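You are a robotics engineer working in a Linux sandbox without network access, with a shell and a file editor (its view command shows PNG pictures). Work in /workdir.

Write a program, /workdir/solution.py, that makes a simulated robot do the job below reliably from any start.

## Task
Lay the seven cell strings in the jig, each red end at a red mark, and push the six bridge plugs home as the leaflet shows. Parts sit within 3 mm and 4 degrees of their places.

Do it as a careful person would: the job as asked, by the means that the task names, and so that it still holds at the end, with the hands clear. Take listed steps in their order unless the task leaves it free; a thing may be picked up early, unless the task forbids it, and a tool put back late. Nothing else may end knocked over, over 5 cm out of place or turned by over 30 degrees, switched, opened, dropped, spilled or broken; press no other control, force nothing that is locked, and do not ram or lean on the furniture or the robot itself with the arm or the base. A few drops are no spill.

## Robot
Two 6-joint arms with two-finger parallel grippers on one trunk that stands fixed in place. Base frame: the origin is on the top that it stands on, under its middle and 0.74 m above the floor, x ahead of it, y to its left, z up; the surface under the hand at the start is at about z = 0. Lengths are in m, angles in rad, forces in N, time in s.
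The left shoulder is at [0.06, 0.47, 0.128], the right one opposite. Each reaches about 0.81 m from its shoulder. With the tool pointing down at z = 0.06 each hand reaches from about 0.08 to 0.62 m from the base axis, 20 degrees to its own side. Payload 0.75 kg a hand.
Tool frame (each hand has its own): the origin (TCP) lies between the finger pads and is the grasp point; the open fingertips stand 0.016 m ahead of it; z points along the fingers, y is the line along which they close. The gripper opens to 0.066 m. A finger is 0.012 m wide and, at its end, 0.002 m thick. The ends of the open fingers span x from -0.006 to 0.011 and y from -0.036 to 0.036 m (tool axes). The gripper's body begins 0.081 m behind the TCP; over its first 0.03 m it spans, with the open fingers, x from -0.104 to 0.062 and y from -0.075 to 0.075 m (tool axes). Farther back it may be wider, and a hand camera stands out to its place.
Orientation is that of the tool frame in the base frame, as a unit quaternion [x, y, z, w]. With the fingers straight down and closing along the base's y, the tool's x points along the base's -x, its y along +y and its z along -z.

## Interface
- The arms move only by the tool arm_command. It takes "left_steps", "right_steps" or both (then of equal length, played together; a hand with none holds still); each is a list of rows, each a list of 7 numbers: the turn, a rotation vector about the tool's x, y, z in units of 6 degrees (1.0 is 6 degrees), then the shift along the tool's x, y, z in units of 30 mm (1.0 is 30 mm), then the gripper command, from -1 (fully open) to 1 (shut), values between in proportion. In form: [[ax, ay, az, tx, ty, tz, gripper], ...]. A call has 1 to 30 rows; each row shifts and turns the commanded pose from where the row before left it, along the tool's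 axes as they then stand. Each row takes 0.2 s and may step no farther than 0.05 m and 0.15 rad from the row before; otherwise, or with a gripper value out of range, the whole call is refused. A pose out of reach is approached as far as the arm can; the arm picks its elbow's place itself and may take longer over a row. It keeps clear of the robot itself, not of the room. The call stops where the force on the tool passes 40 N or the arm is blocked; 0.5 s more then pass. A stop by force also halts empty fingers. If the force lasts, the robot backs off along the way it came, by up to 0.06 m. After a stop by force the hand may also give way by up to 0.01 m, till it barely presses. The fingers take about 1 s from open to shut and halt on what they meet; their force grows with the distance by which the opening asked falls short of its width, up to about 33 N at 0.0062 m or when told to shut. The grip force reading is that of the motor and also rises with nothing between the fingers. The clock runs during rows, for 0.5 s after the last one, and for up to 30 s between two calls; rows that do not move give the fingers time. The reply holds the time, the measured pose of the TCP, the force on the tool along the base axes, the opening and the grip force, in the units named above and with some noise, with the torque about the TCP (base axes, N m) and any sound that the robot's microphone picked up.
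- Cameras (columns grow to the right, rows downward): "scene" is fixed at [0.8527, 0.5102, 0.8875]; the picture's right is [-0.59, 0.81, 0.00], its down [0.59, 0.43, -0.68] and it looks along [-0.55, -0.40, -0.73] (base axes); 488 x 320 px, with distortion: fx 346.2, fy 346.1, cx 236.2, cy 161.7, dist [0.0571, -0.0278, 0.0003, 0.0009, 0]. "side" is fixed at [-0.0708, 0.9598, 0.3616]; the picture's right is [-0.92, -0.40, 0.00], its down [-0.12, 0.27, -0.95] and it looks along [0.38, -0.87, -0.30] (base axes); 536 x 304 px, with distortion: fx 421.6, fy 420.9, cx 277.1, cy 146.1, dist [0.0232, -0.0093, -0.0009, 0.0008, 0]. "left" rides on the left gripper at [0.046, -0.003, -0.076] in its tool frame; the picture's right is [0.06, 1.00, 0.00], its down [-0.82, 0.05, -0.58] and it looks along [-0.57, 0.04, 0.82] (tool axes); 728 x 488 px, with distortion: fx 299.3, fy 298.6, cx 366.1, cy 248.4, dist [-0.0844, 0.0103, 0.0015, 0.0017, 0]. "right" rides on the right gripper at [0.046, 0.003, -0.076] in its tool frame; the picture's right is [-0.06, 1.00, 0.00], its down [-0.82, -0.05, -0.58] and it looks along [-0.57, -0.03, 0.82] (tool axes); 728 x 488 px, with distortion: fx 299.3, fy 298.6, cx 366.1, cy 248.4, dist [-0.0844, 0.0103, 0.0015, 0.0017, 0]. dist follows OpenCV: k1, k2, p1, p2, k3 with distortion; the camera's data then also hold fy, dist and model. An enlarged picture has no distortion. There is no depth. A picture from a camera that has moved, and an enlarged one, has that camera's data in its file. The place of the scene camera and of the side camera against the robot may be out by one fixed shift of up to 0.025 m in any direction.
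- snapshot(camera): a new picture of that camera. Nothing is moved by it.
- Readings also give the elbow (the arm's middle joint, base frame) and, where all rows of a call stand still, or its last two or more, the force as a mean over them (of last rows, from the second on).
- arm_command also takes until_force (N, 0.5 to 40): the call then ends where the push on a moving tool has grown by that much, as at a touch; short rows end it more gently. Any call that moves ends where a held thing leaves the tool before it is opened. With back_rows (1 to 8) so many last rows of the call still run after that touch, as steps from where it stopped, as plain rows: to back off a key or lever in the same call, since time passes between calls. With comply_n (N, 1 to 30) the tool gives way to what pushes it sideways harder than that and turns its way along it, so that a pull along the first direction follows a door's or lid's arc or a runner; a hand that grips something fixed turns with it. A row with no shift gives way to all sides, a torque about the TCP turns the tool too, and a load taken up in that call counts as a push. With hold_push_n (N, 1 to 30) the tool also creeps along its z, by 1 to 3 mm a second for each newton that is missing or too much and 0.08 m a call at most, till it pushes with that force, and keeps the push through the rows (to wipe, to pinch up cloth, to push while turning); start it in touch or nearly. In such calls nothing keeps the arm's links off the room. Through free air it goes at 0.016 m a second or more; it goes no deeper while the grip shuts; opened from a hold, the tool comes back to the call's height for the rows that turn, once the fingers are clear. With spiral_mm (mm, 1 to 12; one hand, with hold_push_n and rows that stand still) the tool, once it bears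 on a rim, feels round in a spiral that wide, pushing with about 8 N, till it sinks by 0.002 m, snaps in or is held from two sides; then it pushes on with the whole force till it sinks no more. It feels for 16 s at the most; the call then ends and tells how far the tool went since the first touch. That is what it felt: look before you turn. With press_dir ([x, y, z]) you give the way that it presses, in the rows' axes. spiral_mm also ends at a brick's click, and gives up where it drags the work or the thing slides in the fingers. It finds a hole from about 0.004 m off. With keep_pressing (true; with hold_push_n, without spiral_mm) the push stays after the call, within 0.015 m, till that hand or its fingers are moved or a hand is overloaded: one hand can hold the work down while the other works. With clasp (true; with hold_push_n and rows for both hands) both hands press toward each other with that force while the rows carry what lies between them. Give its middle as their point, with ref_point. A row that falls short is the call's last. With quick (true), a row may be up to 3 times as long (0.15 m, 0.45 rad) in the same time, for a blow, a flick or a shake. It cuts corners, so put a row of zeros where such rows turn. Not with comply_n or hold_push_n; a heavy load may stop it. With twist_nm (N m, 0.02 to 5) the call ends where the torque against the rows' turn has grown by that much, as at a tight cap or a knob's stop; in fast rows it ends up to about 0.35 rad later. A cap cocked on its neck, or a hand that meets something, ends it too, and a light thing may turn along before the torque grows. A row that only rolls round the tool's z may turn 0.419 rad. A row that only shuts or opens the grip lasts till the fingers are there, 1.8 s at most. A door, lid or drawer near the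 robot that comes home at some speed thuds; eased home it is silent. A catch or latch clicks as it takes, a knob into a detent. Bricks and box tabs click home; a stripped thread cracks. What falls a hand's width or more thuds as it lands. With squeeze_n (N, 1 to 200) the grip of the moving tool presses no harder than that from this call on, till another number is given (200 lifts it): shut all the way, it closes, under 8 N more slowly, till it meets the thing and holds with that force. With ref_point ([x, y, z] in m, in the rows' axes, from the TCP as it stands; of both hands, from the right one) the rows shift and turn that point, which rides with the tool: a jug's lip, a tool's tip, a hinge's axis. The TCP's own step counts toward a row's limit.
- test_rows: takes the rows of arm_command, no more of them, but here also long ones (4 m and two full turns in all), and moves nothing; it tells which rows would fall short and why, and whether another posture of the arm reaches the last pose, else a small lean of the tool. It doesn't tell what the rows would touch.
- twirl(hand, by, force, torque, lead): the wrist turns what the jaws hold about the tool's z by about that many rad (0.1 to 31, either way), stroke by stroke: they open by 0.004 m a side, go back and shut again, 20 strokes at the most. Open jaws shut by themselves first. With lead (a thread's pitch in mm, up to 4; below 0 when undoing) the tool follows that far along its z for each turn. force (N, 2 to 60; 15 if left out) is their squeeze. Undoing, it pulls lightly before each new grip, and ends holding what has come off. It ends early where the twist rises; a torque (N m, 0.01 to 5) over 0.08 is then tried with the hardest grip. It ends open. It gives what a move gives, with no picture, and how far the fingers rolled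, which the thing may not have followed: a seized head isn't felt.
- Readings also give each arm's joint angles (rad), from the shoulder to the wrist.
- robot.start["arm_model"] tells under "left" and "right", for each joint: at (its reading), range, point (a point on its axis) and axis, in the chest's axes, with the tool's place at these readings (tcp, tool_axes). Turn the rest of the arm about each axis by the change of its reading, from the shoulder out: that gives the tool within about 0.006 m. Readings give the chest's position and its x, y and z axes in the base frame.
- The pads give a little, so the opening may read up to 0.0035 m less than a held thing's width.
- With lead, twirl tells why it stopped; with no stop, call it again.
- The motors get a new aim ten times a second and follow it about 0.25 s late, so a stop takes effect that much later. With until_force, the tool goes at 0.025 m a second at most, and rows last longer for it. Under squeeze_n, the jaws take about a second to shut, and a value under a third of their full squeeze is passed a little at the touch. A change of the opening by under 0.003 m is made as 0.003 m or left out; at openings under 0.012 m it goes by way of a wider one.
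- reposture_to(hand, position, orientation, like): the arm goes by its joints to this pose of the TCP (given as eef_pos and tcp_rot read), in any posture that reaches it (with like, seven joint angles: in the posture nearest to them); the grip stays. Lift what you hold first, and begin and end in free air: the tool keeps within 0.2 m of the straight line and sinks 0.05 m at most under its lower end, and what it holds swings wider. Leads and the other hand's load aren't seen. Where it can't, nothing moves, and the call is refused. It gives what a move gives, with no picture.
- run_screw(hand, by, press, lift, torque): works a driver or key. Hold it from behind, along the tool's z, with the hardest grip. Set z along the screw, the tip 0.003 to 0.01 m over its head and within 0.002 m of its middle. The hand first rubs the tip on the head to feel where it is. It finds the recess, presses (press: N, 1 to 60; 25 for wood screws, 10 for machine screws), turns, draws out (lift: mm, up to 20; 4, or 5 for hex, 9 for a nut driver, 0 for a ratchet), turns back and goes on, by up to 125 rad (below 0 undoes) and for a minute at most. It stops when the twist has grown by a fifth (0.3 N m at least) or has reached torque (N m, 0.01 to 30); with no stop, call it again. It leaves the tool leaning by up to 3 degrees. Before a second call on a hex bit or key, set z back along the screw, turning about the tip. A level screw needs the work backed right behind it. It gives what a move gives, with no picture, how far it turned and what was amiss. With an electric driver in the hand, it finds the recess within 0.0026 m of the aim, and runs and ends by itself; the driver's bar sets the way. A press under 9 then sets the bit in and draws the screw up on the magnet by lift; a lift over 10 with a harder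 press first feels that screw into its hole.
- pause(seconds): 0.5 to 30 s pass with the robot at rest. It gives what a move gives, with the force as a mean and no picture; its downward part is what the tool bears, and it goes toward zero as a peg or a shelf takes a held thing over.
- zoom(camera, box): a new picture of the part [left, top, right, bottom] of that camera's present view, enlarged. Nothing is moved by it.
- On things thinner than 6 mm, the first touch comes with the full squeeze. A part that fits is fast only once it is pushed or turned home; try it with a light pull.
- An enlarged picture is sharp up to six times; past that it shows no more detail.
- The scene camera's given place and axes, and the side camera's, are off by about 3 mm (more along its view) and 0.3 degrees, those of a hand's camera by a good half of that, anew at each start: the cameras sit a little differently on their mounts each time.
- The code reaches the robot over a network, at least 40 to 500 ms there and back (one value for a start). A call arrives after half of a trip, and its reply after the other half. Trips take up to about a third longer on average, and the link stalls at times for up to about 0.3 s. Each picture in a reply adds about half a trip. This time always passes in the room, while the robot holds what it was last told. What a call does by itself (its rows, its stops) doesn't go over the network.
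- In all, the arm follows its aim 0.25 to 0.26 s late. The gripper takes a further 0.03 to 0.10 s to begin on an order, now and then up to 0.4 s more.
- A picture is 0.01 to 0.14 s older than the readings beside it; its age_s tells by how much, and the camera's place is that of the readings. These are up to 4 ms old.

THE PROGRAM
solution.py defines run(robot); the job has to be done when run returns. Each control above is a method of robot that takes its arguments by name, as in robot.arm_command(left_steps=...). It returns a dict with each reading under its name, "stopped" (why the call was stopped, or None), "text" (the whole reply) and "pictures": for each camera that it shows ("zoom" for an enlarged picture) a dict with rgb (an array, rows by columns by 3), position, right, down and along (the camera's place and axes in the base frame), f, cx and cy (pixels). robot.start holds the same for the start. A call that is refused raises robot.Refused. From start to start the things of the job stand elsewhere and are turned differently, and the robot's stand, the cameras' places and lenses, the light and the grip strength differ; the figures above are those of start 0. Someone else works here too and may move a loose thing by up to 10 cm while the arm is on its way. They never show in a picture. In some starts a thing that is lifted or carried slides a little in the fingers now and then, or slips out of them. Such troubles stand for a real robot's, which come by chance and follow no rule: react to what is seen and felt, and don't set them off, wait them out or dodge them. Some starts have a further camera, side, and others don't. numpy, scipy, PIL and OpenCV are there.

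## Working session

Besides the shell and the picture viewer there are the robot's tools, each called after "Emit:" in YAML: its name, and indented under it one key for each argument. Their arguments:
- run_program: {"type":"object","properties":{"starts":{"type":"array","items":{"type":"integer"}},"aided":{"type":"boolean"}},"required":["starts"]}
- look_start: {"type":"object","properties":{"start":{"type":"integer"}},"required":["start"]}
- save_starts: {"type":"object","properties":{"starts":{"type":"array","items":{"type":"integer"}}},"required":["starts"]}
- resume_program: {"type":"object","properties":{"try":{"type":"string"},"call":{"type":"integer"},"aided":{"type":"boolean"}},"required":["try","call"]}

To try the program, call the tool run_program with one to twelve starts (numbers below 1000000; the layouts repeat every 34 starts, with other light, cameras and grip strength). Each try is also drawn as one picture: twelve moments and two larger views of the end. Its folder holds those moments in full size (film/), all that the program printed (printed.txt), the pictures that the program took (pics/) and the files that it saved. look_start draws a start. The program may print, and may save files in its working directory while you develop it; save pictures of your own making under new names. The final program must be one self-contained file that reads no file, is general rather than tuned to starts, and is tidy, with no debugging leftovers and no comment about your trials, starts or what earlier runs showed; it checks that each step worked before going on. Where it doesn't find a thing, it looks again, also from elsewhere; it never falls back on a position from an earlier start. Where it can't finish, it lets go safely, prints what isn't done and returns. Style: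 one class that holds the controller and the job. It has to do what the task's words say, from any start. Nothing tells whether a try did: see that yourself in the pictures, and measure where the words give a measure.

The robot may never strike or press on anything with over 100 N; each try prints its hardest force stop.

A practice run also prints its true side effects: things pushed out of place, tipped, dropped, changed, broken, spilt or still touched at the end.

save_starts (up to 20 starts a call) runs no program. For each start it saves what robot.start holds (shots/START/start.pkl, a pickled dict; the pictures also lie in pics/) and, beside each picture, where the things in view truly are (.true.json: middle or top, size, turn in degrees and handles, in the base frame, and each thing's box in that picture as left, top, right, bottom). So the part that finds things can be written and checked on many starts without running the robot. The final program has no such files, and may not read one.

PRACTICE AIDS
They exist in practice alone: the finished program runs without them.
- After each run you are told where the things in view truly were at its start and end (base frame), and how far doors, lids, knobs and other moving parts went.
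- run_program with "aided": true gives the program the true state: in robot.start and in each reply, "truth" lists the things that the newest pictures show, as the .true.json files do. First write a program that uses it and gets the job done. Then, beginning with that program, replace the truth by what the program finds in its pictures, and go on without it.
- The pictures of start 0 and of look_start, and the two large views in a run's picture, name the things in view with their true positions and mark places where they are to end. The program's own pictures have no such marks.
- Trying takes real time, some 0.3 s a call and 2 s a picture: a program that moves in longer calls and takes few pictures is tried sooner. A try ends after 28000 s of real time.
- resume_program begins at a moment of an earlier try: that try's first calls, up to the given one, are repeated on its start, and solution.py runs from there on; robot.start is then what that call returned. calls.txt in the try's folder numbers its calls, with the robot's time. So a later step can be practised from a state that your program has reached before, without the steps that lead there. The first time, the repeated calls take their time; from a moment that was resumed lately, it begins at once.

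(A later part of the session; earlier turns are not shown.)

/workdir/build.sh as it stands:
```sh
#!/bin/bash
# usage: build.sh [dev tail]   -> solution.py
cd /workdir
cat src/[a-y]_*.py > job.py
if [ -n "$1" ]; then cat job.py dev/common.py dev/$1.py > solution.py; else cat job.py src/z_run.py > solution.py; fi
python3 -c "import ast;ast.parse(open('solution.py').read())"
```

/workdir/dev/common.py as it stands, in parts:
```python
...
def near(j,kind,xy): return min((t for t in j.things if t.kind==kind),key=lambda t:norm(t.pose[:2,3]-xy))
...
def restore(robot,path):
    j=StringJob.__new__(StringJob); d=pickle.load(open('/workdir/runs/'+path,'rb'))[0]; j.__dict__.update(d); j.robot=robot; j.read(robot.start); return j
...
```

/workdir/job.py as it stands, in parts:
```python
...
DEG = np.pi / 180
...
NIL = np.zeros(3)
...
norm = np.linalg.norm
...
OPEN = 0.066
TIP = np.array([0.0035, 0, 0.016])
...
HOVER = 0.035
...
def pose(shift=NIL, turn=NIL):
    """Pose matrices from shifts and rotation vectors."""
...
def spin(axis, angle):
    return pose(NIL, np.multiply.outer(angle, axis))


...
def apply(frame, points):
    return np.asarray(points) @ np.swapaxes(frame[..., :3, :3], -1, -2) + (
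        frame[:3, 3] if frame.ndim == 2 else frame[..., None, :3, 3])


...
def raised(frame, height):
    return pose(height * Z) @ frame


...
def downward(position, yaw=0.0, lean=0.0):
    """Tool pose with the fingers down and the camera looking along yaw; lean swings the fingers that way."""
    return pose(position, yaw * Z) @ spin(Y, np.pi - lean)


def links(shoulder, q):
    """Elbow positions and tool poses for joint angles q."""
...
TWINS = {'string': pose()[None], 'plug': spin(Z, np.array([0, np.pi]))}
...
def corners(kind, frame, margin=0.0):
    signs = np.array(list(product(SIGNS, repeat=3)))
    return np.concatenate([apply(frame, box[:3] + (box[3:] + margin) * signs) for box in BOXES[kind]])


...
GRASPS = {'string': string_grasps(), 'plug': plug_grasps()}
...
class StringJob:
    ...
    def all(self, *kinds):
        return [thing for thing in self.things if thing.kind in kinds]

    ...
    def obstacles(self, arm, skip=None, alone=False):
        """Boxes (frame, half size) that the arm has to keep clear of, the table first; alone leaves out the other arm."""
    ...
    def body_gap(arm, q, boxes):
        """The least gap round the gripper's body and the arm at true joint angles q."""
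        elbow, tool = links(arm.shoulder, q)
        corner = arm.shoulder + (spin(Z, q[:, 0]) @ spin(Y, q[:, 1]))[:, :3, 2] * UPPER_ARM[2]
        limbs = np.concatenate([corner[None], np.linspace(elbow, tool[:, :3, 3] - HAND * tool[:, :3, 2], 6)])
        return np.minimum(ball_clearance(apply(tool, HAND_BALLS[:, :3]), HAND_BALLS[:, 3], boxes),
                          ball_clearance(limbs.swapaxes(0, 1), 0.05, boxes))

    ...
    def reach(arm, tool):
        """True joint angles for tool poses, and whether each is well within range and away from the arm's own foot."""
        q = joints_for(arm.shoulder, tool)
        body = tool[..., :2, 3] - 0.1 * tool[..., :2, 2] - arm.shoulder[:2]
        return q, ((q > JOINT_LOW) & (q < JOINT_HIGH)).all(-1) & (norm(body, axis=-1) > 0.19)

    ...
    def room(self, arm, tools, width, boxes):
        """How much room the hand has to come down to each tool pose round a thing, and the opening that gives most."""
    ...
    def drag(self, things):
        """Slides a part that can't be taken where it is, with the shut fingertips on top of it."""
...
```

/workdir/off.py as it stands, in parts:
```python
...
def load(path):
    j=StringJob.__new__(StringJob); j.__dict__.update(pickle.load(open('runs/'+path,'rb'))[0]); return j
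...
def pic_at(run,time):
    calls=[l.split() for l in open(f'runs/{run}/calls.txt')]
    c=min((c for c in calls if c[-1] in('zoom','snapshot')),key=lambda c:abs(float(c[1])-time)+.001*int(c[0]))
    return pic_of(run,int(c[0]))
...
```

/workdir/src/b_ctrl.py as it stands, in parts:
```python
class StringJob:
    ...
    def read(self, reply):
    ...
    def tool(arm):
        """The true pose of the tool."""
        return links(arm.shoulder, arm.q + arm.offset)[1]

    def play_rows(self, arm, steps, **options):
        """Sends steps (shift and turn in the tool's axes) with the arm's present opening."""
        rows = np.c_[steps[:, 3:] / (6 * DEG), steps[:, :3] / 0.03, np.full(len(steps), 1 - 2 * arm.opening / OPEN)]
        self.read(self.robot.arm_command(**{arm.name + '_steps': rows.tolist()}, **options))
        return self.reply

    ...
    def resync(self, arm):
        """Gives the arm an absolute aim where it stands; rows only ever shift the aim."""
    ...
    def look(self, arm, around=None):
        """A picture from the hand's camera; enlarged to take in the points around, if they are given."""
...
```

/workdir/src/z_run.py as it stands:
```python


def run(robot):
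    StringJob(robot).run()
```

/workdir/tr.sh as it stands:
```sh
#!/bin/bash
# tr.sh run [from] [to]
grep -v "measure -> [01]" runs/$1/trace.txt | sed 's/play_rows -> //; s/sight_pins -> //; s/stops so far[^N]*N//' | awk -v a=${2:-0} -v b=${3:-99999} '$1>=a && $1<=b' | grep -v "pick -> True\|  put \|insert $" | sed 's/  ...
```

```bash
cd /workdir && cat > ins.py <<'E'
import sys,re,glob
for r in sys.argv[1:]:
    L=open(f'runs/{r}/trace.txt').read().split('\n'); last=None; put=''
    out=[]
    for i,l in enumerate(L):
        if ' put ' in l: put=re.sub(r'\s+',' ',l.split('>')[1])[:34]+l.split()[2][0]
        if 'sight_pins' in l:
            s=re.sub(r'\s+',' ',l.split('->')[1]); 
            if out and out[-1].endswith('=>'): out[-1]+=s.split('rot')[0]
            last=s
        if re.search(r' press \w+ lean',l) and L[i-1].split()[1] in('sight_pins','measure','settle') and last and 'push_home' not in ''.join(L[max(0,i-4):i]):
            k=i+1; zs=[]
            while ' f ' in L[k]: zs.append(re.search(r'tip \[(.*?)\]',L[k]).group(1).split()[2]); k+=1
            if len(zs)>4: continue
            out.append(f"{r[4:]} {l.split()[0]} {put} L{l.split()[-1]} {last.split('rot')[0]} j{last.split('jig')[1].split()[2]} z {' '.join(zs)} =>")
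    print('\n'.join(out))
E
python3 ins.py $(ls runs | grep "^03[01]") | sed 's/\[ /[/g; s/  */ /g'
```

```text
start0 416.5 [417.4 -68.6 32.7] lean 21 cost 0r L20.7 [-0.1 0.6 1.9] j68 z -3.7 -7.1 => [0.3 0.1 -8.9] 
start0 489.1 [417.6 21.4 32.7] lean -42 cost 0r L42.3 [0.3 0.2 2.2] j23 z -3.7 -7.5 => [-0.7 -0.4 -8.5] 
start0 615.0 [417.9 111.4 32.7] lean -42 cost l L42.2 [-0.3 0.5 2.5] j19 z -1.9 -1.5 -4.8 => [-0.2 -1.1 -6.9] 
start0 749.7 [209.2 -113. 32.7] lean -43 costr L42.3 [-2.4 0.1 1.7] j29 z -0.4 -0.6 -0.5 -0.7 => [-1.8 1.2 -0.1] 
start0 771.7 [209.2 -113. 32.7] lean -43 costr L40.9 [-0.1 0.4 2.9] j29 z -1.9 -5.8 => [1.2 -0.7 -7.3] 
start0 906.4 [209.5 -23. 32.7] lean -42 cost 0r L42.0 [-1.5 0.6 5. ] j30 z 0.1 0.4 0.8 -0.4 => [-2.4 -1.9 -0. ] 
start0 929.6 [209.5 -23. 32.7] lean -42 cost 0r L40.7 [-0.7 0. 1.8] j30 z -3.2 -7.6 => [0.6 -0. -8.3] 
start0 1027.4 [209.8 67. 32.7] lean -42 cost 0.r L42.0 [-0.3 0.7 3.9] j25 z -4.4 -8.7 => [-0.6 -0.4 -8.3] 
start24 611.8 [408.7 -65.2 32.6] lean -43 cost r L42.7 [1.2 -0.7 2.9] j31 z -1.1 -4.5 => [-0.9 -0.1 -7.9] 
start24 771.4 [408.5 24.8 32.6] lean -42 cost 0l L42.0 [0.3 -1. 2.7] j22 z -2.4 -6.4 => [-0.3 0.4 -8.7] 
start24 938.2 [408.2 114.8 32.6] lean -42 cost l L42.2 [-0.3 -1.6 2.5] j18 z -0.3 -1.1 -0.5 -1.8 => [0.7 -3.8 1.4] 
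start24 961.7 [408.2 114.8 32.6] lean -42 cost l L35.7 [-0.5 0.2 -0.1] j18 z -2.3 -3.4 -6.5 -8.1 => [-0.5 -0. -8.1] 
start24 1059.8 [200.8 -110.7 32.6] lean -60 cosr L59.1 [0.5 0.1 4.2] j47 z -3.3 -4.1 -8.1 => [-0. 1. -7.7] 
start24 1222.3 [200.6 -20.7 32.6] lean -42 cost r L41.6 [-2.4 -5.8 1.6] j18 z -1.2 -5.5 -9.9 => [1. 0.2 -7.9] 
start24 1398.9 [200.3 69.3 32.6] lean -43 cost 0l L42.5 [0.7 0.4 3. ] j20 z -2.3 -6.3 => [0.2 0.8 -8. ] 
start6 520.0 [467.3 -119.1 33.4] lean 21 costr L21.2 [1.4 -0.5 4.8] j74 z -1.1 -2.1 -5.3 => [0.3 -0.1 -8.8] 
start6 616.5 [467.8 -29.1 33.4] lean -50 cost r L49.6 [0.5 -2.8 0.9] j21 z 0.3 0.1 1.2 1.1 => [3.7 -0.6 0.8] 
start6 638.6 [467.8 -29.1 33.4] lean -50 cost r L49.1 [1.5 -0.9 2.3] j18 z -0. -1.2 0.1 -0.1 => [2.9 -1. 2.1] 
start6 652.5 [467.8 -29.1 33.4] lean -50 cost r L47.2 [0.1 -0.6 0.5] j16 z 0.5 -5. -7.8 => [0.6 0.7 -6.9] 
start6 797.5 [468.2 60.9 33.4] lean -42 cost 0l L43.1 [2.1 -2.7 4.1] j29 z -0.7 -0.1 -3.9 -9.2 => [-0.9 0.3 -7.5] 
start6 875.9 [259.1 -163. 33.4] lean -60 costr L59.0 [0.6 -0.5 4.3] j54 z -0.2 0.1 0.2 -0.3 => [1.5 -3.7 -0.2] 
start6 893.1 [259.1 -163. 33.4] lean -60 costr L58.2 [0.6 0.1 5. ] j58 z -1.4 -3.5 -4.7 -7.3 => [0.4 0.3 -8.6] 
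start6 1034.6 [259.5 -73. 33.4] lean -42 cost 0r L42.0 [-0.8 -0.3 2.3] j29 z -2.1 -6.3 => [0.6 -0.1 -8.7] 
start6 1219.7 [260. 17. 33.4] lean -42 cost 0.0l L42.1 [-0.1 0.1 3.5] j24 z -1.7 -5. => [1.7 1.1 -7.7] 
start15 485.7 [413.3 -115.1 32.7] lean 21 costr L20.8 [0.1 -0.1 2.8] j72 z -1.8 -3. -7.8 => [0.2 0.3 -9.4] 
start15 582.5 [412.6 -25.1 32.7] lean -50 cost r L46.4 [-0.8 0.1 1.8] j26 z -2.3 -4. -7.3 => [-0.7 0. -8.4] 
start15 739.9 [412. 64.9 32.7] lean -42 cost 0.l L40.8 [-0.3 1. 0.9] j23 z -1.1 -6. => [-0.3 1.1 -7.3] 
start15 873.5 [205.7 -161.6 32.7] lean -42 cosr L42.0 [-0.5 0.5 2.8] j28 z -1.6 -5.6 => [1.2 -0.5 -7.4] 
start15 939.1 [205. -71.6 32.7] lean -42 cost 0r L41.4 [-0.5 -0.4 2.9] j30 z -4.2 => [0.7 -0.1 -7.9] 
start15 1034.8 [204.3 18.4 32.7] lean -42 cost 0r L38.1 [0.7 0.2 0.6] j23 z -4.9 => [0.6 0.3 -6.4] 
start19 507.0 [467.9 -120.9 33.2] lean 20 costr L19.7 [-0.2 -0.4 2.7] j68 z -0.5 -4.6 => [-0. -0.3 -8. ] 
start19 590.6 [468.3 -30.9 33.2] lean 20 cost 0r L20.2 [-0.6 0.3 1.5] j63 z -2.2 -7.6 => [-0.1 -0.2 -8.5] 
start19 720.8 [468.6 59.1 33.2] lean -42 cost 0l L42.5 [0. -0.1 1.7] j21 z -4.2 -8.3 => [-1.3 1.6 -6.4] 
start19 866.5 [259.7 -165.1 33.2] lean -42 cosr L41.6 [0.6 0.5 2.7] j34 z -3.3 -5.9 => [1.3 -0.3 -7.4] 
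start19 1008.1 [260.1 -75.1 33.2] lean -42 cost r L41.6 [0.2 -0.3 3.8] j32 z -2.8 -6.7 => [0.6 0. -6.1] 
start2 486.3 [411.2 -116. 32.5] lean 20 cost r L20.4 [1.3 0.3 2.9] j67 z -1.7 -3.2 -6.2 => [-0. 0. -8.1] 
start2 541.6 [410.7 -26. 32.5] lean 20 cost 0.r L20.2 [0.3 -0.2 2.2] j72 z -2.6 -6.3 => [0. -0.1 -8.3] 
start2 613.6 [410.2 64. 32.5] lean -50 cost 0.r L50.1 [1.2 -1.1 2.4] j19 z 0.4 0.8 0.2 0.3 => [-4.5 1.7 7.6] 
start2 650.0 [410.2 64. 32.5] lean -50 cost 0.r L44.1 [1.6 -0.7 1.2] j12 z -0.1 -1.1 -0.6 -3.9 => [-13.1 -0.9 8.2] 
start2 747.3 [203. -72.1 32.5] lean -22 cost 3r L22.4 [0.5 -0.4 2.2] j97 z -1.1 -1.5 -2.5 -2.6 => [-0.4 0.4 -3.6] 
start2 766.0 [203. -72.1 32.5] lean -22 cost 3r L22.2 [1.1 -0.6 2.4] j97 z -1.8 -3.2 -5.4 => [-0.6 0.7 -7.1] 
start2 827.7 [410.2 64. 32.5] lean 20 cost 0.0l L21.0 [0.7 -1.2 3.9] j53 z -3.1 -8.2 => [0.3 0.4 -7.6] 
start2 900.3 [203.4 -162.1 32.5] lean -59 cosr L58.5 [1.6 -0.5 4.6] j55 z -0.1 0. -0.3 -0.7 => [2. -1.3 0.7] 
start2 935.2 [203.4 -162.1 32.5] lean -59 cosr L56.5 [1.7 -3. 2.9] j42 z -0.2 -0.5 -0.6 -2.2 => [-3.5 1.8 5.7] 
start2 988.2 [203.4 -162.1 32.5] lean -52 cosr L51.2 [1.2 -0. 3.4] j29 z -0.2 -0.6 -1.3 -3.3 => [-0.4 -2.2 1.6] 
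start2 1014.6 [203.4 -162.1 32.5] lean -52 cosr L28.2 [1.8 -0. 4. ] j62 z -0.8 -2.1 -3.2 -6.1 => [-3.3 -0.9 -4.3] 
start2 1038.2 [203.4 -162.1 32.5] lean -52 cosr L23.2 [1.7 -0.8 3.2] j63 z -0.2 -1.9 -3.1 -3.8 => [0.6 -0.1 -5. ] 
start2 1085.7 [203.4 -162.1 32.5] lean 20 costr L19.7 [0.2 0.4 2.9] j60 z -2. -3.1 -6.4 => [-0.2 -0.3 -7.2] 
start2 1212.7 [203. -72.1 32.5] lean -42 cost 0r L41.5 [-0.3 0.7 3.2] j30 z -3.6 => [0.6 0. -6.5] 
start2 1340.0 [202.5 17.9 32.5] lean -42 cost 0r L42.0 [-0.2 0.5 4. ] j19 z -2.3 -7.6 => [1. -0. -9.2] 
start27 779.6 [362.8 -116.7 32.8] lean 20 costr L20.4 [0.8 0. 1.7] j67 z -1.1 -4.9 => [-0.1 -0.2 -8. ] 
start27 855.0 [363.2 -26.7 32.8] lean 19 cost 0r L20.2 [1.2 2. 6.1] j76 z -1.7 -5.8 => [0. -0.1 -8.3] 
start27 938.1 [363.7 63.3 32.8] lean -34 cost 0r L34.2 [0.6 -3.2 3.6] j24 z -5.1 -6.5 => [-1. -0. -9.2] 
start27 1010.6 [154.6 -160.7 32.8] lean 20 costr L21.1 [-0.1 0.3 1.9] j58 z 0.1 -0.1 -0.4 -0. => [-0.2 1.8 0.3] 
start27 1028.7 [154.6 -160.7 32.8] lean 20 costr L21.8 [-0.4 -0.2 -1.3] j53 z -1.2 -2. -4.8 => [-0.1 -0.1 -7.4] 
start27 1108.1 [155. -70.7 32.8] lean -42 cost 0r L42.5 [0.7 -0.1 0.6] j26 z -1.7 -5.2 => [0.6 0.4 -8. ] 
start27 1226.3 [155.5 19.3 32.8] lean -43 cost 0r L42.6 [-0.5 -0.3 0.3] j18 z -3.6 -6.9 => [1. 0.8 -7.2] 
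start3 495.8 [465.2 -62.1 32.9] lean 21 cost 0r L20.0 [0.2 -0.3 3.2] j70 z -1.1 -4.7 => [0. -0.1 -8.4] 
start3 551.7 [464.4 27.9 32.9] lean 37 cost 0.r L37.0 [0.2 0.1 3.5] j57 z -3.8 -9.9 => [-0.1 0.6 -9.9] 
start3 715.0 [463.6 117.9 32.9] lean -43 cost l L42.2 [0.4 0.9 2.1] j16 z -2.8 -3.6 -7.2 => [-0.6 -1.5 -7.3] 
start3 860.8 [257.6 -109. 32.9] lean -42 costr L41.7 [-0.6 -0.5 2.7] j27 z -0.2 -0.6 -0.7 -1.6 => [0.4 -1.6 0.6] 
start3 876.8 [257.6 -109. 32.9] lean -42 costr L36.4 [0.1 -0. 2.8] j28 z -3.5 -7.7 => [0.4 0.6 -8.4] 
start3 1054.7 [256.8 -19. 32.9] lean -42 cost 0r L40.6 [-0.3 -0.3 4. ] j34 z -2.5 -3.4 -3.9 -4.8 => [3.9 -0.2 2.3] 
start3 1074.3 [256.8 -19. 32.9] lean -42 cost 0r L32.6 [-0.8 0.2 1.6] j39 z 0.2 -0.2 0.2 -0.3 => [-1.9 -2.4 0.4] 
start3 1112.4 [256.8 -19. 32.9] lean -42 cost 0r L26.8 [-0.8 -0.2 3.4] j58 z 0.3 0.4 -0.1 -3.4 => [6.1 -3.8 -10.3] 
start3 1147.1 [256.8 -19. 32.9] lean -42 cost 0r L18.4 [0.8 0.9 3.3] j71 z -4.8 => [1.1 -4.6 -8.7] 
start3 1162.7 [256.8 -19. 32.9] lean -42 cost 0r L18.2 [-1.1 -0.8 1.3] j60 z -4.1 => [0.5 -4. -8.6] 
start3 1179.3 [256.8 -19. 32.9] lean -42 cost 0r L18.6 [-0.6 0.6 2.7] j67 z -5.1 => [-0.2 -4. -8.8] 
start3 1212.8 [256.8 -19. 32.9] lean -42 cost 0r L18.3 [-0.4 2.7 4.3] j69 z -6.8 => [2.1 -4. -7.7] 
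start3 1233.7 [256.8 -19. 32.9] lean -18 cost 0r L18.5 [0.1 -0.3 5.2] j69 z -5. => [2.4 -0.4 -8.2] 
start3 1341.7 [256.8 -19. 32.9] lean -43 cost 0r L42.4 [-0.3 1.1 2.4] j24 z -3.7 -7.4 => [-0.7 0. -8. ] 
start3 1463.0 [256. 71. 32.9] lean -42 cost 0.1r L42.0 [1. 1.5 2.1] j13 z -3. => [1.1 1.4 -6.5] 
start4 396.5 [457.9 -118.9 32.1] lean 20 costr L20.1 [-0.6 -0. 2.4] j73 z -0.9 -2. -3.7 -6.4 => [0.1 0.1 -9. ] 
start4 466.1 [459.3 -28.9 32.1] lean -42 cost r L40.6 [0.3 0.4 4.2] j51 z -4.2 -4.5 -9.7 => [-0.6 0.2 -8.5] 
start4 565.1 [460.8 61.1 32.1] lean -50 cost 1r L49.0 [-0.6 -1. 2.7] j24 z -3.3 -6.6 -6.5 -7.3 => [-3.2 2.6 -7. ] 
start4 592.5 [460.8 61.1 32.1] lean -50 cost 1r L47.4 [0.1 -3.4 3.5] j24 z -4.7 -8.2 -7.4 -7.8 => [-2.9 2.4 -6.7] 
start4 629.0 [460.8 61.1 32.1] lean -46 cost 1r L46.8 [-0.1 -0.7 2.1] j26 z -5.3 -8.4 => [-2.7 1.5 -6.7] 
start4 652.2 [460.8 61.1 32.1] lean -46 cost 1r L45.3 [-0.7 0.7 2.5] j27 z -4.1 -9.5 => [-2.8 1.1 -6.9] 
start4 673.7 [460.8 61.1 32.1] lean -46 cost 1r L46.0 [-2.5 -0.7 4.1] j21 z -0.8 -0.9 -0.6 -0.7 => [3.4 -0.6 6.2] 
start4 690.8 [460.8 61.1 32.1] lean -46 cost 1r L43.7 [1.1 0. 5.4] j25 z 0.5 0.5 -0.4 0.5 => [3.1 1.6 4.2] 
start4 717.9 [460.8 61.1 32.1] lean -46 cost 1r L43.4 [-1. -1.3 2.1] j23 z -6. -6.5 => [-1.1 0.8 -7.1] 
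start4 796.9 [249.3 -160.6 32.1] lean -50 cosr L49.0 [0.3 -0.6 2.3] j48 z -0.8 -1.9 -4. -7.5 => [0.4 1.1 -9.5] 
start4 906.9 [250.7 -70.6 32.1] lean -42 cost r L40.5 [-0.4 0.1 2.9] j47 z -2.3 -5.5 => [0.6 0.1 -7.9] 
start4 1036.0 [252.1 19.3 32.1] lean -42 cost 0l L39.0 [0.7 -1.2 2.3] j26 z -0.3 -0.6 -0.7 -10. => [0.5 0.5 -8.5] 
```

```bash
cd /workdir && ./tr.sh 031_start3 1100 1250 | grep -v " f [0-9]"; ./tr.sh 031_start4 555 660 | grep -v " f [0-9]"; cat > t_v.py <<'E'
from off import *
import subprocess
run=sys.argv[1]; fs=[pic_at(run,float(t)) for t in sys.argv[4:]]
print(fs); subprocess.run(['python3','mont.py','v/m.png',sys.argv[2],sys.argv[3]]+fs)
E
cat mont.py
```

```text
1101.1 settle -> True off [ 0.4 -0.8 1.6]
1101.1 [ 0.2 -0.9 4.8] rot [-0.2 -0.1 0.3] jig wide 0.94 63 [-0.4 -0.4 0. ]
1109.8 [-0.8 -0.2 3.4] rot [-0. -0. -0.1] jig wide 0.92 58 [-0.4 -0.5 0.1]
1112.4 press right lean 26.8
1119.7 [ 6.1 -3.8 -10.3] rot [-0.3 5.2 -0.7] jig zoom 0.85 45 [-0.1 -0.4 0.2]
1130.1 [0.3 3. 3.5] rot [-0.3 -0.3 -0.3] jig wide 0.88 68 [ 0.1 -0.5 0.2]
1138.8 settle -> True off [-1.3 -0.6 -2.1]
1138.8 [-0.8 -2.8 0.7] rot [0.2 0.2 0. ] jig wide 0.88 59 [-0.3 -0.6 0.1]
1144.4 [0.8 0.9 3.3] rot [-0.5 -0.1 -0.1] jig wide 0.91 71 [-0.3 -0.4 0. ]
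1147.1 press right lean 18.4
1149.7 [ 1.1 -4.6 -8.7] rot [-0.4 -0.3 0.4] jig wide 0.87 58 [-0.1 -0.4 0.3]
1160.2 settle -> True off [ 0.2 -0.4 -1.9]
1160.2 [-1.1 -0.8 1.3] rot [-0.4 0.2 -0. ] jig wide 0.92 60 [-0.1 -0.3 0.3]
1162.7 press right lean 18.2
1165.2 [ 0.5 -4. -8.6] rot [-0.3 -0.3 0.6] jig wide 0.90 55 [-0.1 -0.5 -0.1]
1169.3 [0.2 2.1 1.4] rot [-0.9 0.1 0.2] jig wide 0.92 65 [-0.1 -0.5 0.2]
1176.6 [-0.6 0.6 2.7] rot [ 0.1 -0. -0.3] jig wide 0.91 67 [-0.2 -0.3 -0.1]
1179.3 press right lean 18.6
1181.8 [-0.2 -4. -8.8] rot [-0.4 0.3 -0. ] jig wide 0.89 54 [-0.3 -0.3 0.2]
1192.4 settle -> True off [-0.3 -1.8 -4.9]
1192.4 [-1.7 -1.4 -2.3] rot [-0.8 0.4 0.2] jig wide 0.90 54 [-0.1 -0.2 0.1]
1201.1 settle -> True off [0.6 0.2 2.2]
1201.1 [ 0.8 -2.6 5.2] rot [ 0.2 -0.2 -0.1] jig wide 0.93 75 [-0.2 -0.2 0.1]
1210.0 [-0.4 2.7 4.3] rot [-0.4 -0.2 0.1] jig wide 0.93 69 [-0.2 -0.5 0.2]
1212.8 press right lean 18.3
1215.3 [ 2.1 -4. -7.7] rot [-0.4 -0.6 0.1] jig wide 0.87 62 [-0.3 -0.4 0.2]
1217.8 insert -> False
1221.5 [ 1.2 -0.7 15. ] rot [-0.2 0.1 -0.1] jig wide 0.88 74 [-0.3 -0.3 0.2]
1230.9 settle -> True off [0.5 1.5 1.9]
1230.9 [ 0.1 -0.3 5.2] rot [ 0.7 -0.3 0.2] jig wide 0.90 69 [ 0. -0.4 -0.2]
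1233.7 press right lean 18.5
1236.3 [ 2.4 -0.4 -8.2] rot [-0.7 -0.6 0.2] jig wide 0.89 64 [-0.1 -0.6 0.1]
1236.3 insert -> True
1242.6 measure -> FAIL bad1
1242.6 sits -> False [ 2.2 -0.4 6.7 -0.7 -0.6 0.2]
1242.6 push_home 
1244.8 measure -> FAIL bad2
1244.8 find_lost plug[259. -19.4 30.6]
1244.8 survey {'plug'}
1248.8 add -> plug [250.4 -16.5 32.9] z [-1. 0. 0.]
1248.8 pick right [250.4 -16.5 32.9] > [180. -68. 6.] lean 125 cost 3.03 None
 556.2 [-1.8 -3.1 12.6] rot [-0.4 1.1 0.3] jig wide 0.89 25 [-2. 2. 0.2]
 562.6 [-0.5 -0.8 2.4] rot [-0.1 0.1 -0.1] jig wide 0.89 25 [-1.9 1.7 -0.1]
 562.6 [-0.5 -0.8 2.4] rot [ 0.1 0.1 -0.2] jig wide 0.86 24 [-2. 1.6 -0.1]
 562.6 [-0.6 -1. 2.7] rot [ 0.1 0.1 -0.2] jig wide 0.86 24 [-1.9 1.6 -0.1]
 565.1 press right lean 49.0
 571.4 [-3.2 2.6 -7. ] rot [-3.7 -3.2 0.3] jig wide 1.00 15 [0. 0. 0.]
 580.5 [ 0.4 -4.1 3. ] rot [ 1. 0.9 -0.8] jig wide 0.90 27 [-1.6 1.7 0.4]
 583.5 [ 0.5 -0.7 1.4] rot [ 0.7 -0.3 -0.2] jig wide 0.73 22 [-1.9 1.6 0.2]
 590.7 [ 0.1 -3.4 3.5] rot [ 0.7 0.2 -0.6] jig wide 0.96 24 [-1.6 1.6 0.3]
 592.5 press right lean 47.4
 598.8 [-2.9 2.4 -6.7] rot [-3.9 -3.6 0.2] jig wide 0.87 13 [0. 0. 0.]
 607.9 [ 1.4 -4. 2.9] rot [ 1.9 1.2 -1.1] jig wide 0.84 26 [-2. 2.1 0.2]
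 616.0 settle -> False off [-0.4 3.5 5. ]
 616.0 insert -> False
 619.2 [-0.7 -0.7 15.7] rot [ 0. -0.3 -0.3] jig wide 0.88 29 [-1.7 1.8 0.4]
 627.1 [-0.1 -0.7 2.1] rot [-0.8 -0.4 0. ] jig wide 0.96 26 [-1.8 1.9 0.7]
 629.0 press right lean 46.8
 632.5 [-2.7 1.5 -6.7] rot [-2. -0.8 -0.2] jig wide 0.94 15 [0. 0. 0.]
 641.2 settle -> True off [ 1.5 -1.8 -0. ]
 641.2 [ 3.3 -5.1 2.2] rot [ 0.3 1.2 -0.4] jig wide 0.88 29 [-2. 1.8 0.2]
 648.3 [ 0.3 -1.3 0. ] rot [ 0.6 -0.1 -0.3] jig wide 0.89 24 [-1.7 1.8 0.4]
 649.9 [-0.7 0.7 2.5] rot [-1.6 -0.2 0.5] jig wide 0.93 27 [-1.9 1.8 0.3]
 652.2 press right lean 45.3
 655.7 [-2.8 1.1 -6.9] rot [-0.6 -1. -0.2] jig wide 0.94 15 [0. 0. 0.]
import sys, cv2, numpy as np
def mont(files, out, cols=2, scale=1.0):
    ims=[cv2.imread(f) if isinstance(f,str) else f for f in files]
    ims=[cv2.resize(i,None,fx=scale,fy=scale,interpolation=cv2.INTER_CUBIC if scale>1 else cv2.INTER_AREA) for i in ims]
    h=max(i.shape[0] for i in ims); w=max(i.shape[1] for i in ims)
    rows=(len(ims)+cols-1)//cols
    M=np.zeros((rows*h,cols*w,3),np.uint8)
    for k,i in enumerate(ims):
        M[(k//cols)*h:(k//cols)*h+i.shape[0],(k%cols)*w:(k%cols)*w+i.shape[1]]=i
    cv2.imwrite(out,M)
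if __name__=='__main__':
    mont(sys.argv[4:],sys.argv[1],int(sys.argv[2]),float(sys.argv[3]))
```

```bash
cd /workdir && python3 t_v.py 031_start3 3 0.6 1050 1062 1119.5 1149.5 1236 1242.5 2>&1 | tail -1; ./tr.sh 031_start3 1030 1100
```

```text
['runs/031_start3/pics/634_zoom.png', 'runs/031_start3/pics/643_zoom.png', 'runs/031_start3/pics/689_zoom.png', 'runs/031_start3/pics/713_zoom.png', 'runs/031_start3/pics/788_zoom.png', 'runs/031_start3/pics/793_zoom.png']
1035.0 [ 1. -0.4 14.1] rot [ 0.8 0.2 -0.7] jig wide 1.00 32 [-0.7 -0.4 0.9]
1044.8 [-0.5 -2.4 2.9] rot [-1. -0.1 0.4] jig wide 0.97 32 [-0.5 -0.4 0.7]
1052.1 [-0.3 -0.3 4. ] rot [-0. -0.1 0.6] jig wide 0.97 34 [-0.5 -0.2 0.7]
1054.7 press right lean 40.6
1056.3 f 3 tip [ 2.7 -1.4 -2.5] rot [-0.2 -0.9 0.3] F 7.9 
1057.9 f 5.5 tip [ 3.1 -1.8 -3.4] rot [-0.4 -1.5 0.6] F 13.9 
1059.5 f 8 tip [ 3.6 -2.1 -3.9] rot [-0.6 -2.3 1.1] F 18.5 
1061.1 f 10 tip [ 6.6 -2. -4.8] rot [-0.7 -3.7 1.3] F 20.6 
1062.1 [ 3.9 -0.2 2.3] rot [0.8 4.1 1.1] jig wide 0.93 57 [-0.5 -0.6 0.2]
1071.5 [-0.8 0.2 1.6] rot [ 0.6 -0.1 -0. ] jig wide 0.91 39 [-0.4 -0.6 0.2]
1074.3 press right lean 32.6
1075.9 f 3 tip [-0.2 0.4 0.2] rot [-0. -0.2 0.1] F 10.0 
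1077.5 f 5.5 tip [-0.5 0.3 -0.2] rot [-0.5 -1.4 0.7] F 13.9 
1079.0 f 8 tip [-0.5 0.4 0.2] rot [-0.7 -2.1 1.1] F 17.7 
1080.6 f 10 tip [ 1.5 0. -0.3] rot [-0.9 -2.9 1.3] F 18.0 
1081.6 [-1.9 -2.4 0.4] rot [-1.6 3.5 1.5] jig wide 0.84 42 [-0.3 -0.3 0.3]
1092.3 settle -> True off [1.2 1.3 0.5]
1092.3 [0.5 1.5 3. ] rot [ 0.5 -0.3 -0.3] jig wide 0.92 61 [-0.2 -0.6 0.1]
```

View /workdir/v/m.png

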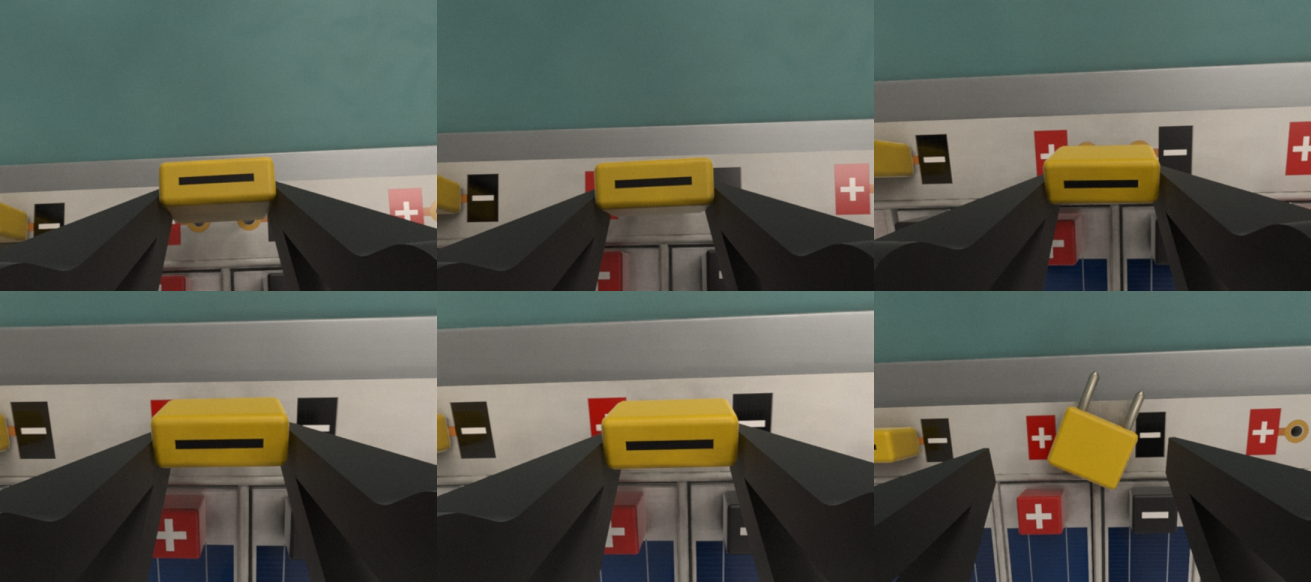

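```bash
cd /workdir && cat > t_a.py <<'E'
from off import *
j=load('031_start27/state.pkl'); a=j.right; print('wall',j.wall, j.jig.pose[:3,3])
np.set_printoptions(precision=3)
for x,y,z,yaw,lean in ((-0.13, 0.12, 0.09, 0, 0), (-0.1, 0.2, 0.13, -45, 25), (0, 0.24, 0.12, -90, 0),(0.02, 0.08, 0.15, -160, 0), (-0.12, 0.04, 0.12, 20, -15)):
    T=downward(apply(j.jig.pose,[x,-y,z]),-yaw*DEG,lean*DEG); q,ok=j.reach(a,T[None])
    el,_=links(a.shoulder,q); corner=a.shoulder+(spin(Z,q[:,0])@spin(Y,q[:,1]))[:,:3,2]*.3
    print(T[:3,3],q,ok,j.body_gap(a,q,j.obstacles(a,alone=True)[1:2]),corner,el)
j=load('031_start19/start.pkl'); print(j.wall)
t=near(j,'plug',[.69,-.197]); print(t.pose, [ (x.kind,x.pose[:3,3]) for x in j.all('leaflet')])
j.things=[x for x in j.things if x is t or x.kind not in('plug','string')]
a=j.right
for tw in TWINS['plug']:
  for g,c in GRASPS['plug']:
    T=t.pose@tw@g
    if T[2,2]>-.5: continue
    q,ok=j.reach(a,np.array([T,raised(T,HOVER)])); B=j.obstacles(a,t,alone=True)
    print(round(np.degrees(np.arctan2(g[0,2],-g[2,2]))),T[:3,2],q[0],ok,j.body_gap(a,q,B[:1])[0].round(4),j.body_gap(a,q,B[1:])[0].round(4),j.room(a,T[None],.03,B)[0])
E
python3 t_a.py
```

```text
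wall -0.6499999999999999 [ 0.26 -0.05  0.02]
[ 0.129 -0.168  0.114] [[ 1.348 -0.085  2.06  -0.     1.166  1.348]] [ True] [0.03] [[ 0.054 -0.495  0.427]] [[ 0.068 -0.437  0.432]]
[ 0.158 -0.248  0.154] [[ 1.338 -0.616  2.43  -0.273  0.968  0.668]] [ True] [-0.039] [[ 0.02  -0.639  0.373]] [[ 0.031 -0.591  0.407]]
[ 0.258 -0.289  0.144] [[ 0.742 -0.254  2.128  0.     1.268 -0.829]] [ True] [0.03] [[ 0.004 -0.521  0.418]] [[ 0.047 -0.482  0.433]]
[ 0.279 -0.129  0.174] [[ 1.001  0.165  1.541  0.     1.436 -1.792]] [ True] [0.03] [[ 0.087 -0.428  0.424]] [[ 0.118 -0.379  0.414]]
[ 0.139 -0.088  0.144] [[1.234 0.127 1.717 0.272 1.304 1.51 ]] [ True] [0.03] [[ 0.073 -0.434  0.426]] [[ 0.092 -0.378  0.418]]
-0.6499999999999999
[[-0.011  0.998  0.064  0.691]
 [ 0.01   0.064 -0.998 -0.196]
 [-1.    -0.011 -0.01   0.006]
 [ 0.     0.     0.     1.   ]] [('leaflet', array([0.552, 0.062, 0.   ]))]
35 [-0.059  0.823 -0.565] [0.129 1.379 0.2   0.97  1.519 1.609] [False False] -0.0221 0.03 [-1.]
35 [-0.059  0.823 -0.565] [0.122 1.379 0.2   0.97  1.524 1.606] [False False] -0.0221 0.03 [-1.]
45 [-0.053  0.712 -0.7  ] [0.164 1.331 0.2   0.792 1.534 1.677] [False False] 0.0042 0.03 [-1.]
45 [-0.053  0.712 -0.7  ] [0.158 1.331 0.2   0.793 1.539 1.673] [False False] 0.0041 0.03 [-1.]
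50 [-0.05   0.649 -0.759] [0.185 1.31  0.2   0.704 1.546 1.709] [False False] 0.0172 0.03 [-1.]
50 [-0.05   0.649 -0.759] [0.179 1.31  0.2   0.704 1.55  1.705] [False False] 0.0171 0.03 [-1.]
70 [-0.032  0.35  -0.936] [0.279 1.247 0.2   0.353 1.622 1.819] [False False] 0.03 0.03 [-1.]
90 [-0.011  0.01  -1.   ] [0.384 1.222 0.2   0.013 1.726 1.893] [False False] 0.03 0.0298 [-1.]
110 [ 0.011 -0.332 -0.943] [ 0.483  1.24   0.2   -0.316  1.84   1.925] [False False] 0.03 0.0133 [-1.]
125 [ 0.027 -0.565 -0.825] [ 0.547  1.28   0.2   -0.557  1.922  1.924] [False False] 0.03 0.0088 [-1.]
140 [ 0.042 -0.758 -0.651] [ 0.597  1.34   0.2   -0.795  1.995  1.906] [False False] 0.017 0.0034 [-1.]
-35 [-0.059  0.823 -0.565] [ 0.135  1.369  0.2    0.969  1.519 -1.521] [False False] 0.0057 0.03 [-1.]
-35 [-0.059  0.823 -0.565] [ 0.128  1.369  0.2    0.969  1.524 -1.524] [False False] 0.0056 0.03 [-1.]
-42 [-0.055  0.748 -0.661] [ 0.16   1.336  0.2    0.845  1.529 -1.473] [False False] 0.0184 0.03 [-1.]
-42 [-0.055  0.748 -0.661] [ 0.154  1.336  0.2    0.845  1.533 -1.477] [False False] 0.0183 0.03 [-1.]
-50 [-0.05   0.649 -0.759] [ 0.193  1.302  0.2    0.703  1.547 -1.421] [False False] 0.03 0.03 [-1.]
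-50 [-0.05   0.649 -0.759] [ 0.187  1.302  0.2    0.703  1.551 -1.426] [False False] 0.03 0.03 [-1.]
-60 [-0.042  0.507 -0.861] [ 0.238  1.268  0.2    0.527  1.58  -1.363] [False False] 0.03 0.03 [-1.]
-90 [-0.011  0.01  -1.   ] [ 0.394  1.222  0.2    0.013  1.726 -1.239] [False False] 0.03 -0.0172 [-1.]
-115 [ 0.017 -0.413 -0.911] [ 0.514  1.256  0.2   -0.395  1.866 -1.205] [False False] 0.03 -0.018 [-1.]
```

```bash
cd /workdir && awk '$2>1040 && $2<1073' runs/031_start19/calls.txt | tr '\n' ';'; python3 t_v.py 031_start19 2 0.7 1048 1072 1078 1098 | tail -1
```

```text
573 1041.6 s arm_command;574 1041.9 s zoom;575 1053.3 s arm_command;576 1053.6 s snapshot;577 1055.9 s arm_command;578 1058.0 s arm_command;579 1059.6 s arm_command;580 1061.2 s arm_command;581 1066.8 s arm_command;582 1067.9 s reposture_to;583 1070.3 s arm_command;584 1072.9 s arm_command;['runs/031_start19/pics/633_right.png', 'runs/031_start19/pics/642_right.png', 'runs/031_start19/pics/645_right.png', 'runs/031_start19/pics/654_right.png']
```

View /workdir/v/m.png

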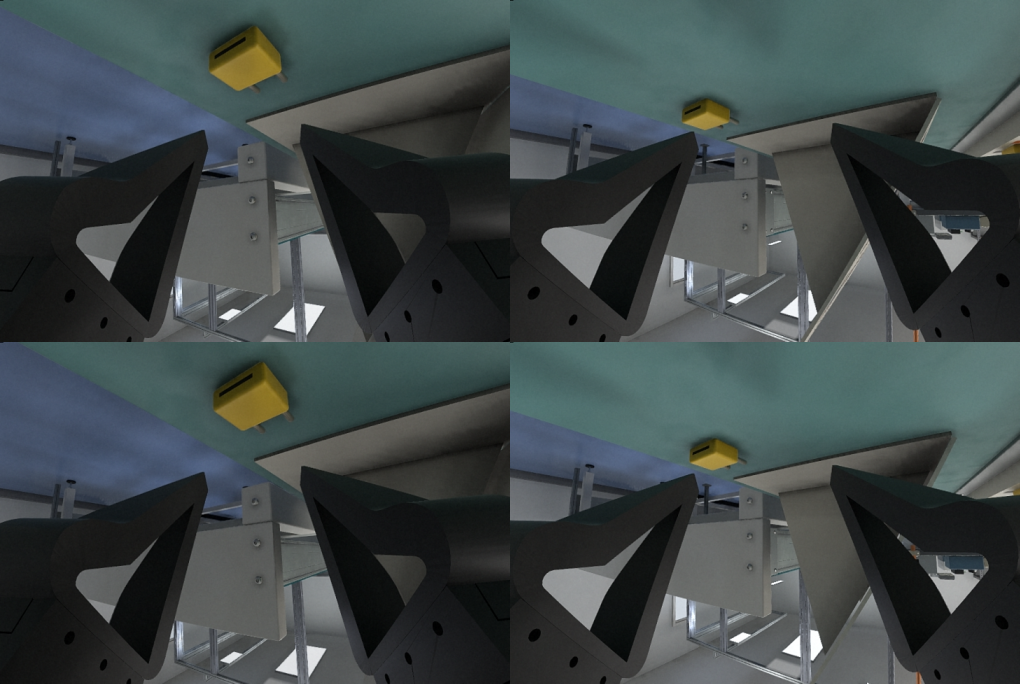

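```bash
cd /workdir && cat > dev/drag.py <<'E'
def run(robot):
    j=restore(robot,'031_start19/state.pkl'); s=pickle.load(open('/workdir/runs/031_start19/start.pkl','rb'))[0]
    t=near(j,'plug',[.72,-.19]); t.pose=min((x for x in s['things'] if x.kind=='plug'),key=lambda x:norm(x.pose[:2,3]-[.69,-.197])).pose
    for a in j.arms: a.opening=OPEN; a.bias*=0; j.resync(a)
    pr=j.play_rows
    def p2(a,steps,**k):
        r=pr(a,steps,**k); T=j.tool(a); print(r['time'],len(steps),k.keys(),'tip',apply(T,TIP+.0048*X)*1e3,'z',T[:3,2],'F',a.force,r['text'][-100:] if k else ''); return r
    j.play_rows=p2
    w=j.wipe
    def w2(a,f,way):
        print('way',way*1e3,'plug',apply(t.pose,.012*Z)*1e3); j.look(a,corners('plug',t.pose,.03))
        axes = links(a.shoulder, a.aim)[1][:3, :3]
        j.play_rows(a,np.zeros((7,6)),hold_push_n=f,press_dir=(-Z @ axes).tolist()); j.look(a,corners('plug',t.pose,.03))
        for k in range(2):
            j.play_rows(a,np.array([np.r_[way@axes/12,NIL]]*6),hold_push_n=f,press_dir=(-Z @ axes).tolist()); j.look(a,corners('plug',t.pose,.05))
        j.resync(a)
    j.wipe=w2
    j.drag([t]); print(t.pose[:3,3])
E
./build.sh drag
```

```text
(no output)
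```

Emit:
resume_program:
  try: "031_start19"
  call: 574

```text
start 19: the program ran to its end; ended at 1072 s after 19 calls; force stops 0; side effects: none; picture: runs/032_start19/film.png
truly, at the start (base frame, m): short cell string middle [0.293, 0.443, 0.011], turned -111.0 degrees; short cell string middle [0.279, 0.343, 0.011], turned 83.0 degrees; short cell string middle [0.21, 0.22, 0.011], turned 105.0 degrees; short cell string middle [0.426, 0.221, 0.011], turned -91.0 degrees; short cell string middle [0.306, -0.264, 0.011], turned 85.0 degrees; short cell string middle [0.343, -0.34, 0.011], turned -89.0 degrees; short cell string middle [0.311, -0.489, 0.011], turned -39.0 degrees; bridge plug middle [0.472, -0.285, 0.027], turned -88.0 degrees; bridge plug middle [0.687, -0.198, 0.006], turned 3.0 degrees; bridge plug middle [0.474, -0.347, 0.027], turned -88.0 degrees; bridge plug middle [0.607, -0.302, 0.006], turned 168.0 degrees; bridge plug middle [0.474, -0.508, 0.006], turned 29.0 degrees; bridge plug middle [0.691, -0.349, 0.006], turned 106.0 degrees; leaflet middle [0.637, 0.072, 0.133], turned -90.0 degrees; bridge plug holder middle [0.496, -0.346, 0.011], turned -88.0 degrees
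truly, at the end (base frame, m): short cell string middle [0.36, 0.041, 0.029], turned -90.0 degrees; short cell string middle [0.36, 0.087, 0.029], turned 90.0 degrees; short cell string middle [0.359, -0.002, 0.029], turned 90.0 degrees; short cell string middle [0.36, -0.049, 0.029], turned -90.0 degrees; short cell string middle [0.36, -0.093, 0.029], turned 90.0 degrees; short cell string middle [0.359, -0.182, 0.029], turned 90.0 degrees; short cell string middle [0.36, -0.138, 0.029], turned -90.0 degrees; bridge plug middle [0.464, -0.026, 0.028], turned -90.0 degrees; bridge plug middle [0.693, -0.197, 0.006], turned 2.0 degrees; bridge plug middle [0.464, -0.116, 0.028], turned -90.0 degrees; bridge plug middle [0.256, -0.161, 0.028], turned -90.0 degrees; bridge plug middle [0.464, 0.065, 0.028], turned 90.0 degrees; bridge plug middle [0.256, -0.071, 0.028], turned -90.0 degrees; bridge plug holder middle [0.496, -0.346, 0.011], turned -88.0 degrees; leaflet middle [0.637, 0.072, 0.133], turned -90.0 degrees
1050.6 27 dict_keys([]) tip [ 689.61 -208.11   44.06] z [ 0.34  0.61 -0.71] F [1.4 0.8 2.2] 
1053.2 3 dict_keys([]) tip [ 689.01 -207.78   38.94] z [ 0.34  0.61 -0.71] F [3.8 0.9 2. ] 
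1055.4 7 dict_keys([]) tip [ 692.48 -207.08   14.91] z [ 0.35  0.62 -0.71] F [-8.2 -0.5  4.8] 
1057.0 4 dict_keys([]) tip [ 693.9  -207.97   14.34] z [ 0.35  0.61 -0.71] F [15.4  3.6 -4.7] 
way [-75.18 -27.36   0.  ] plug [ 693.98 -208.1     6.  ]
1059.7 7 dict_keys(['hold_push_n', 'press_dir']) tip [ 698.73 -208.54   14.76] z [ 0.38  0.62 -0.69] F [4.4 0.7 3.9] tion: [0.0002, 0.0001, 0.128]
chest axes: [[1.0, 0.0, 0.0001], [0.0, 1.0, 0.0], [-0.0001, 0.0, 1.0]]
1062.2 6 dict_keys(['hold_push_n', 'press_dir']) tip [ 663.02 -222.71    3.03] z [ 0.38  0.61 -0.69] F [15.8  3.5  1.4] tion: [0.0002, 0.0001, 0.128]
chest axes: [[1.0, 0.0, 0.0001], [0.0, 1.0, 0.0], [-0.0001, 0.0, 1.0]]
1064.6 6 dict_keys(['hold_push_n', 'press_dir']) tip [ 630.76 -237.76    2.31] z [ 0.4   0.62 -0.68] F [13.5  3.3  4.8] 0.0002, 0.0001, 0.128]
chest axes: [[1.0, 0.0, 0.0002], [0.0, 1.0, -0.0001], [-0.0002, 0.0001, 1.0]]
1068.5 8 dict_keys([]) tip [ 631.84 -238.37   34.35] z [ 0.4   0.61 -0.68] F [ 1.8 -0.3 -5.7] 
1071.1 3 dict_keys([]) tip [ 633.69 -238.9    37.98] z [ 0.4   0.61 -0.68] F [ 8.7  0.9 -4.5] 
[ 0.7  -0.19  0.01]
```

```bash
cd /workdir && ls runs/032_start19/pics/*.png; python3 mont.py v/m.png 2 0.7 $(ls runs/032_start19/pics/*zoom.png | tail -4); for r in 030_start0 030_start6 030_start24 031_start15 031_start3 031_start27; do grep -A4 " drag " runs/$r/trace.txt | sed 's/  */ /g' | cut -c1-120; done
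```

```text
runs/032_start19/pics/632_zoom.png
runs/032_start19/pics/636_right.png
runs/032_start19/pics/640_zoom.png
runs/032_start19/pics/642_zoom.png
runs/032_start19/pics/644_zoom.png
runs/032_start19/pics/646_zoom.png
runs/032_start19/pics/650_right.png
runs/032_start19/pics/651_zoom.png
 958.6 drag [ 620.4 -202.6 5.9]
 975.7 settle -> True off [ 2.3 1. -4.3]
 981.1 play_rows -> 4 F [11. 5.7 6.9] 
 986.1 pick right [ 553.2 -230.2 5.6] > [209.8 67. 32.7] lean -42 cost 0.60 bridge plug 6
 989.4 measure -> 0.92 66 [ 0.8 0.2 1.2 0.5 -0.2 -1. ]
1068.2 drag [ 702.7 -256.9 6.2]
1084.0 settle -> True off [ 0.2 -0.4 -2.2]
1089.6 play_rows -> 4 F [12.1 3.1 7. ] 
1095.1 pick right [ 634.5 -280.1 6.2] > [143.5 46.5 6. ] lean -115 cost 3.01 None
1103.9 measure -> 0.83 52 [ 2.4 0.9 0.9 -0.4 1.7 2.3]
1259.8 drag [ 622.7 -156.5 13.6]
1281.9 play_rows -> 4 F [10.5 6.2 7.6] 
1287.8 pick right [ 561.9 -177. 5.8] > [98.5 91.5 6. ] lean -90 cost 2.96 None
1299.2 measure -> 0.94 81 [ 3.7 0.2 1.9 -0.2 0.1 -0.2]
1309.4 settle -> True off [-1. 1.2 -1.2]
 973.5 drag [ 620.7 -254.9 6.1]
 991.6 settle -> True off [-0.7 -0.2 -1.7]
 997.1 play_rows -> 4 F [10.8 5.5 7.1] 
1002.5 pick right [ 567.7 -300.8 5.8] > [204.3 18.4 32.7] lean -42 cost 0.83 bridge plug 6
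1006.3 measure -> 0.94 66 [ 1.6 0.1 2.6 -0. 0.1 -0. ]
 913.5 drag [ 681.6 -275.9 13.1] [ 492.1 -199.7 5.9]
 931.0 play_rows -> 4 F [10. 4.4 6.6] 
 936.5 pick right [ 452.2 -205.2 5.4] > [180. -68. 6.] lean 110 cost 2.61 None
 947.7 measure -> 0.84 56 [-2.6 0. -1. -0.4 2.2 -0.9]
 957.2 settle -> True off [-0.7 -0.6 -1.9]
--
1383.6 drag [ 681.6 -275.9 13.1]
1406.9 play_rows -> 4 F [10.2 3.3 6.4] 
1412.5 pick right [ 620.6 -296. 5.7] > [256. 71. 32.9] lean -42 cost 0.78 bridge plug 6
1418.1 measure -> 0.97 68 [ 2.7 0. 4.3 -0.3 -0.3 0.5]
1426.9 measure -> 1.00 38 [ 0.1 -1.2 -1.3 -0.2 -0.3 0.1]
 646.6 drag [ 198.9 -489.8 0. ]
 669.1 play_rows -> 4 F [-7.7 -1.9 6.4] hardest press of base, trunk or arm so far: 33 N stops so far: 1
 674.3 pick right [ 218.4 -493.2 0. ] > [ 225. -260. 0.] lean -25 cost 3.69 None
 678.1 measure -> 0.99 158 [ 1. -0.1 0.9 -0. 0. 0. ]
 687.9 pick -> True w 0.0169
```

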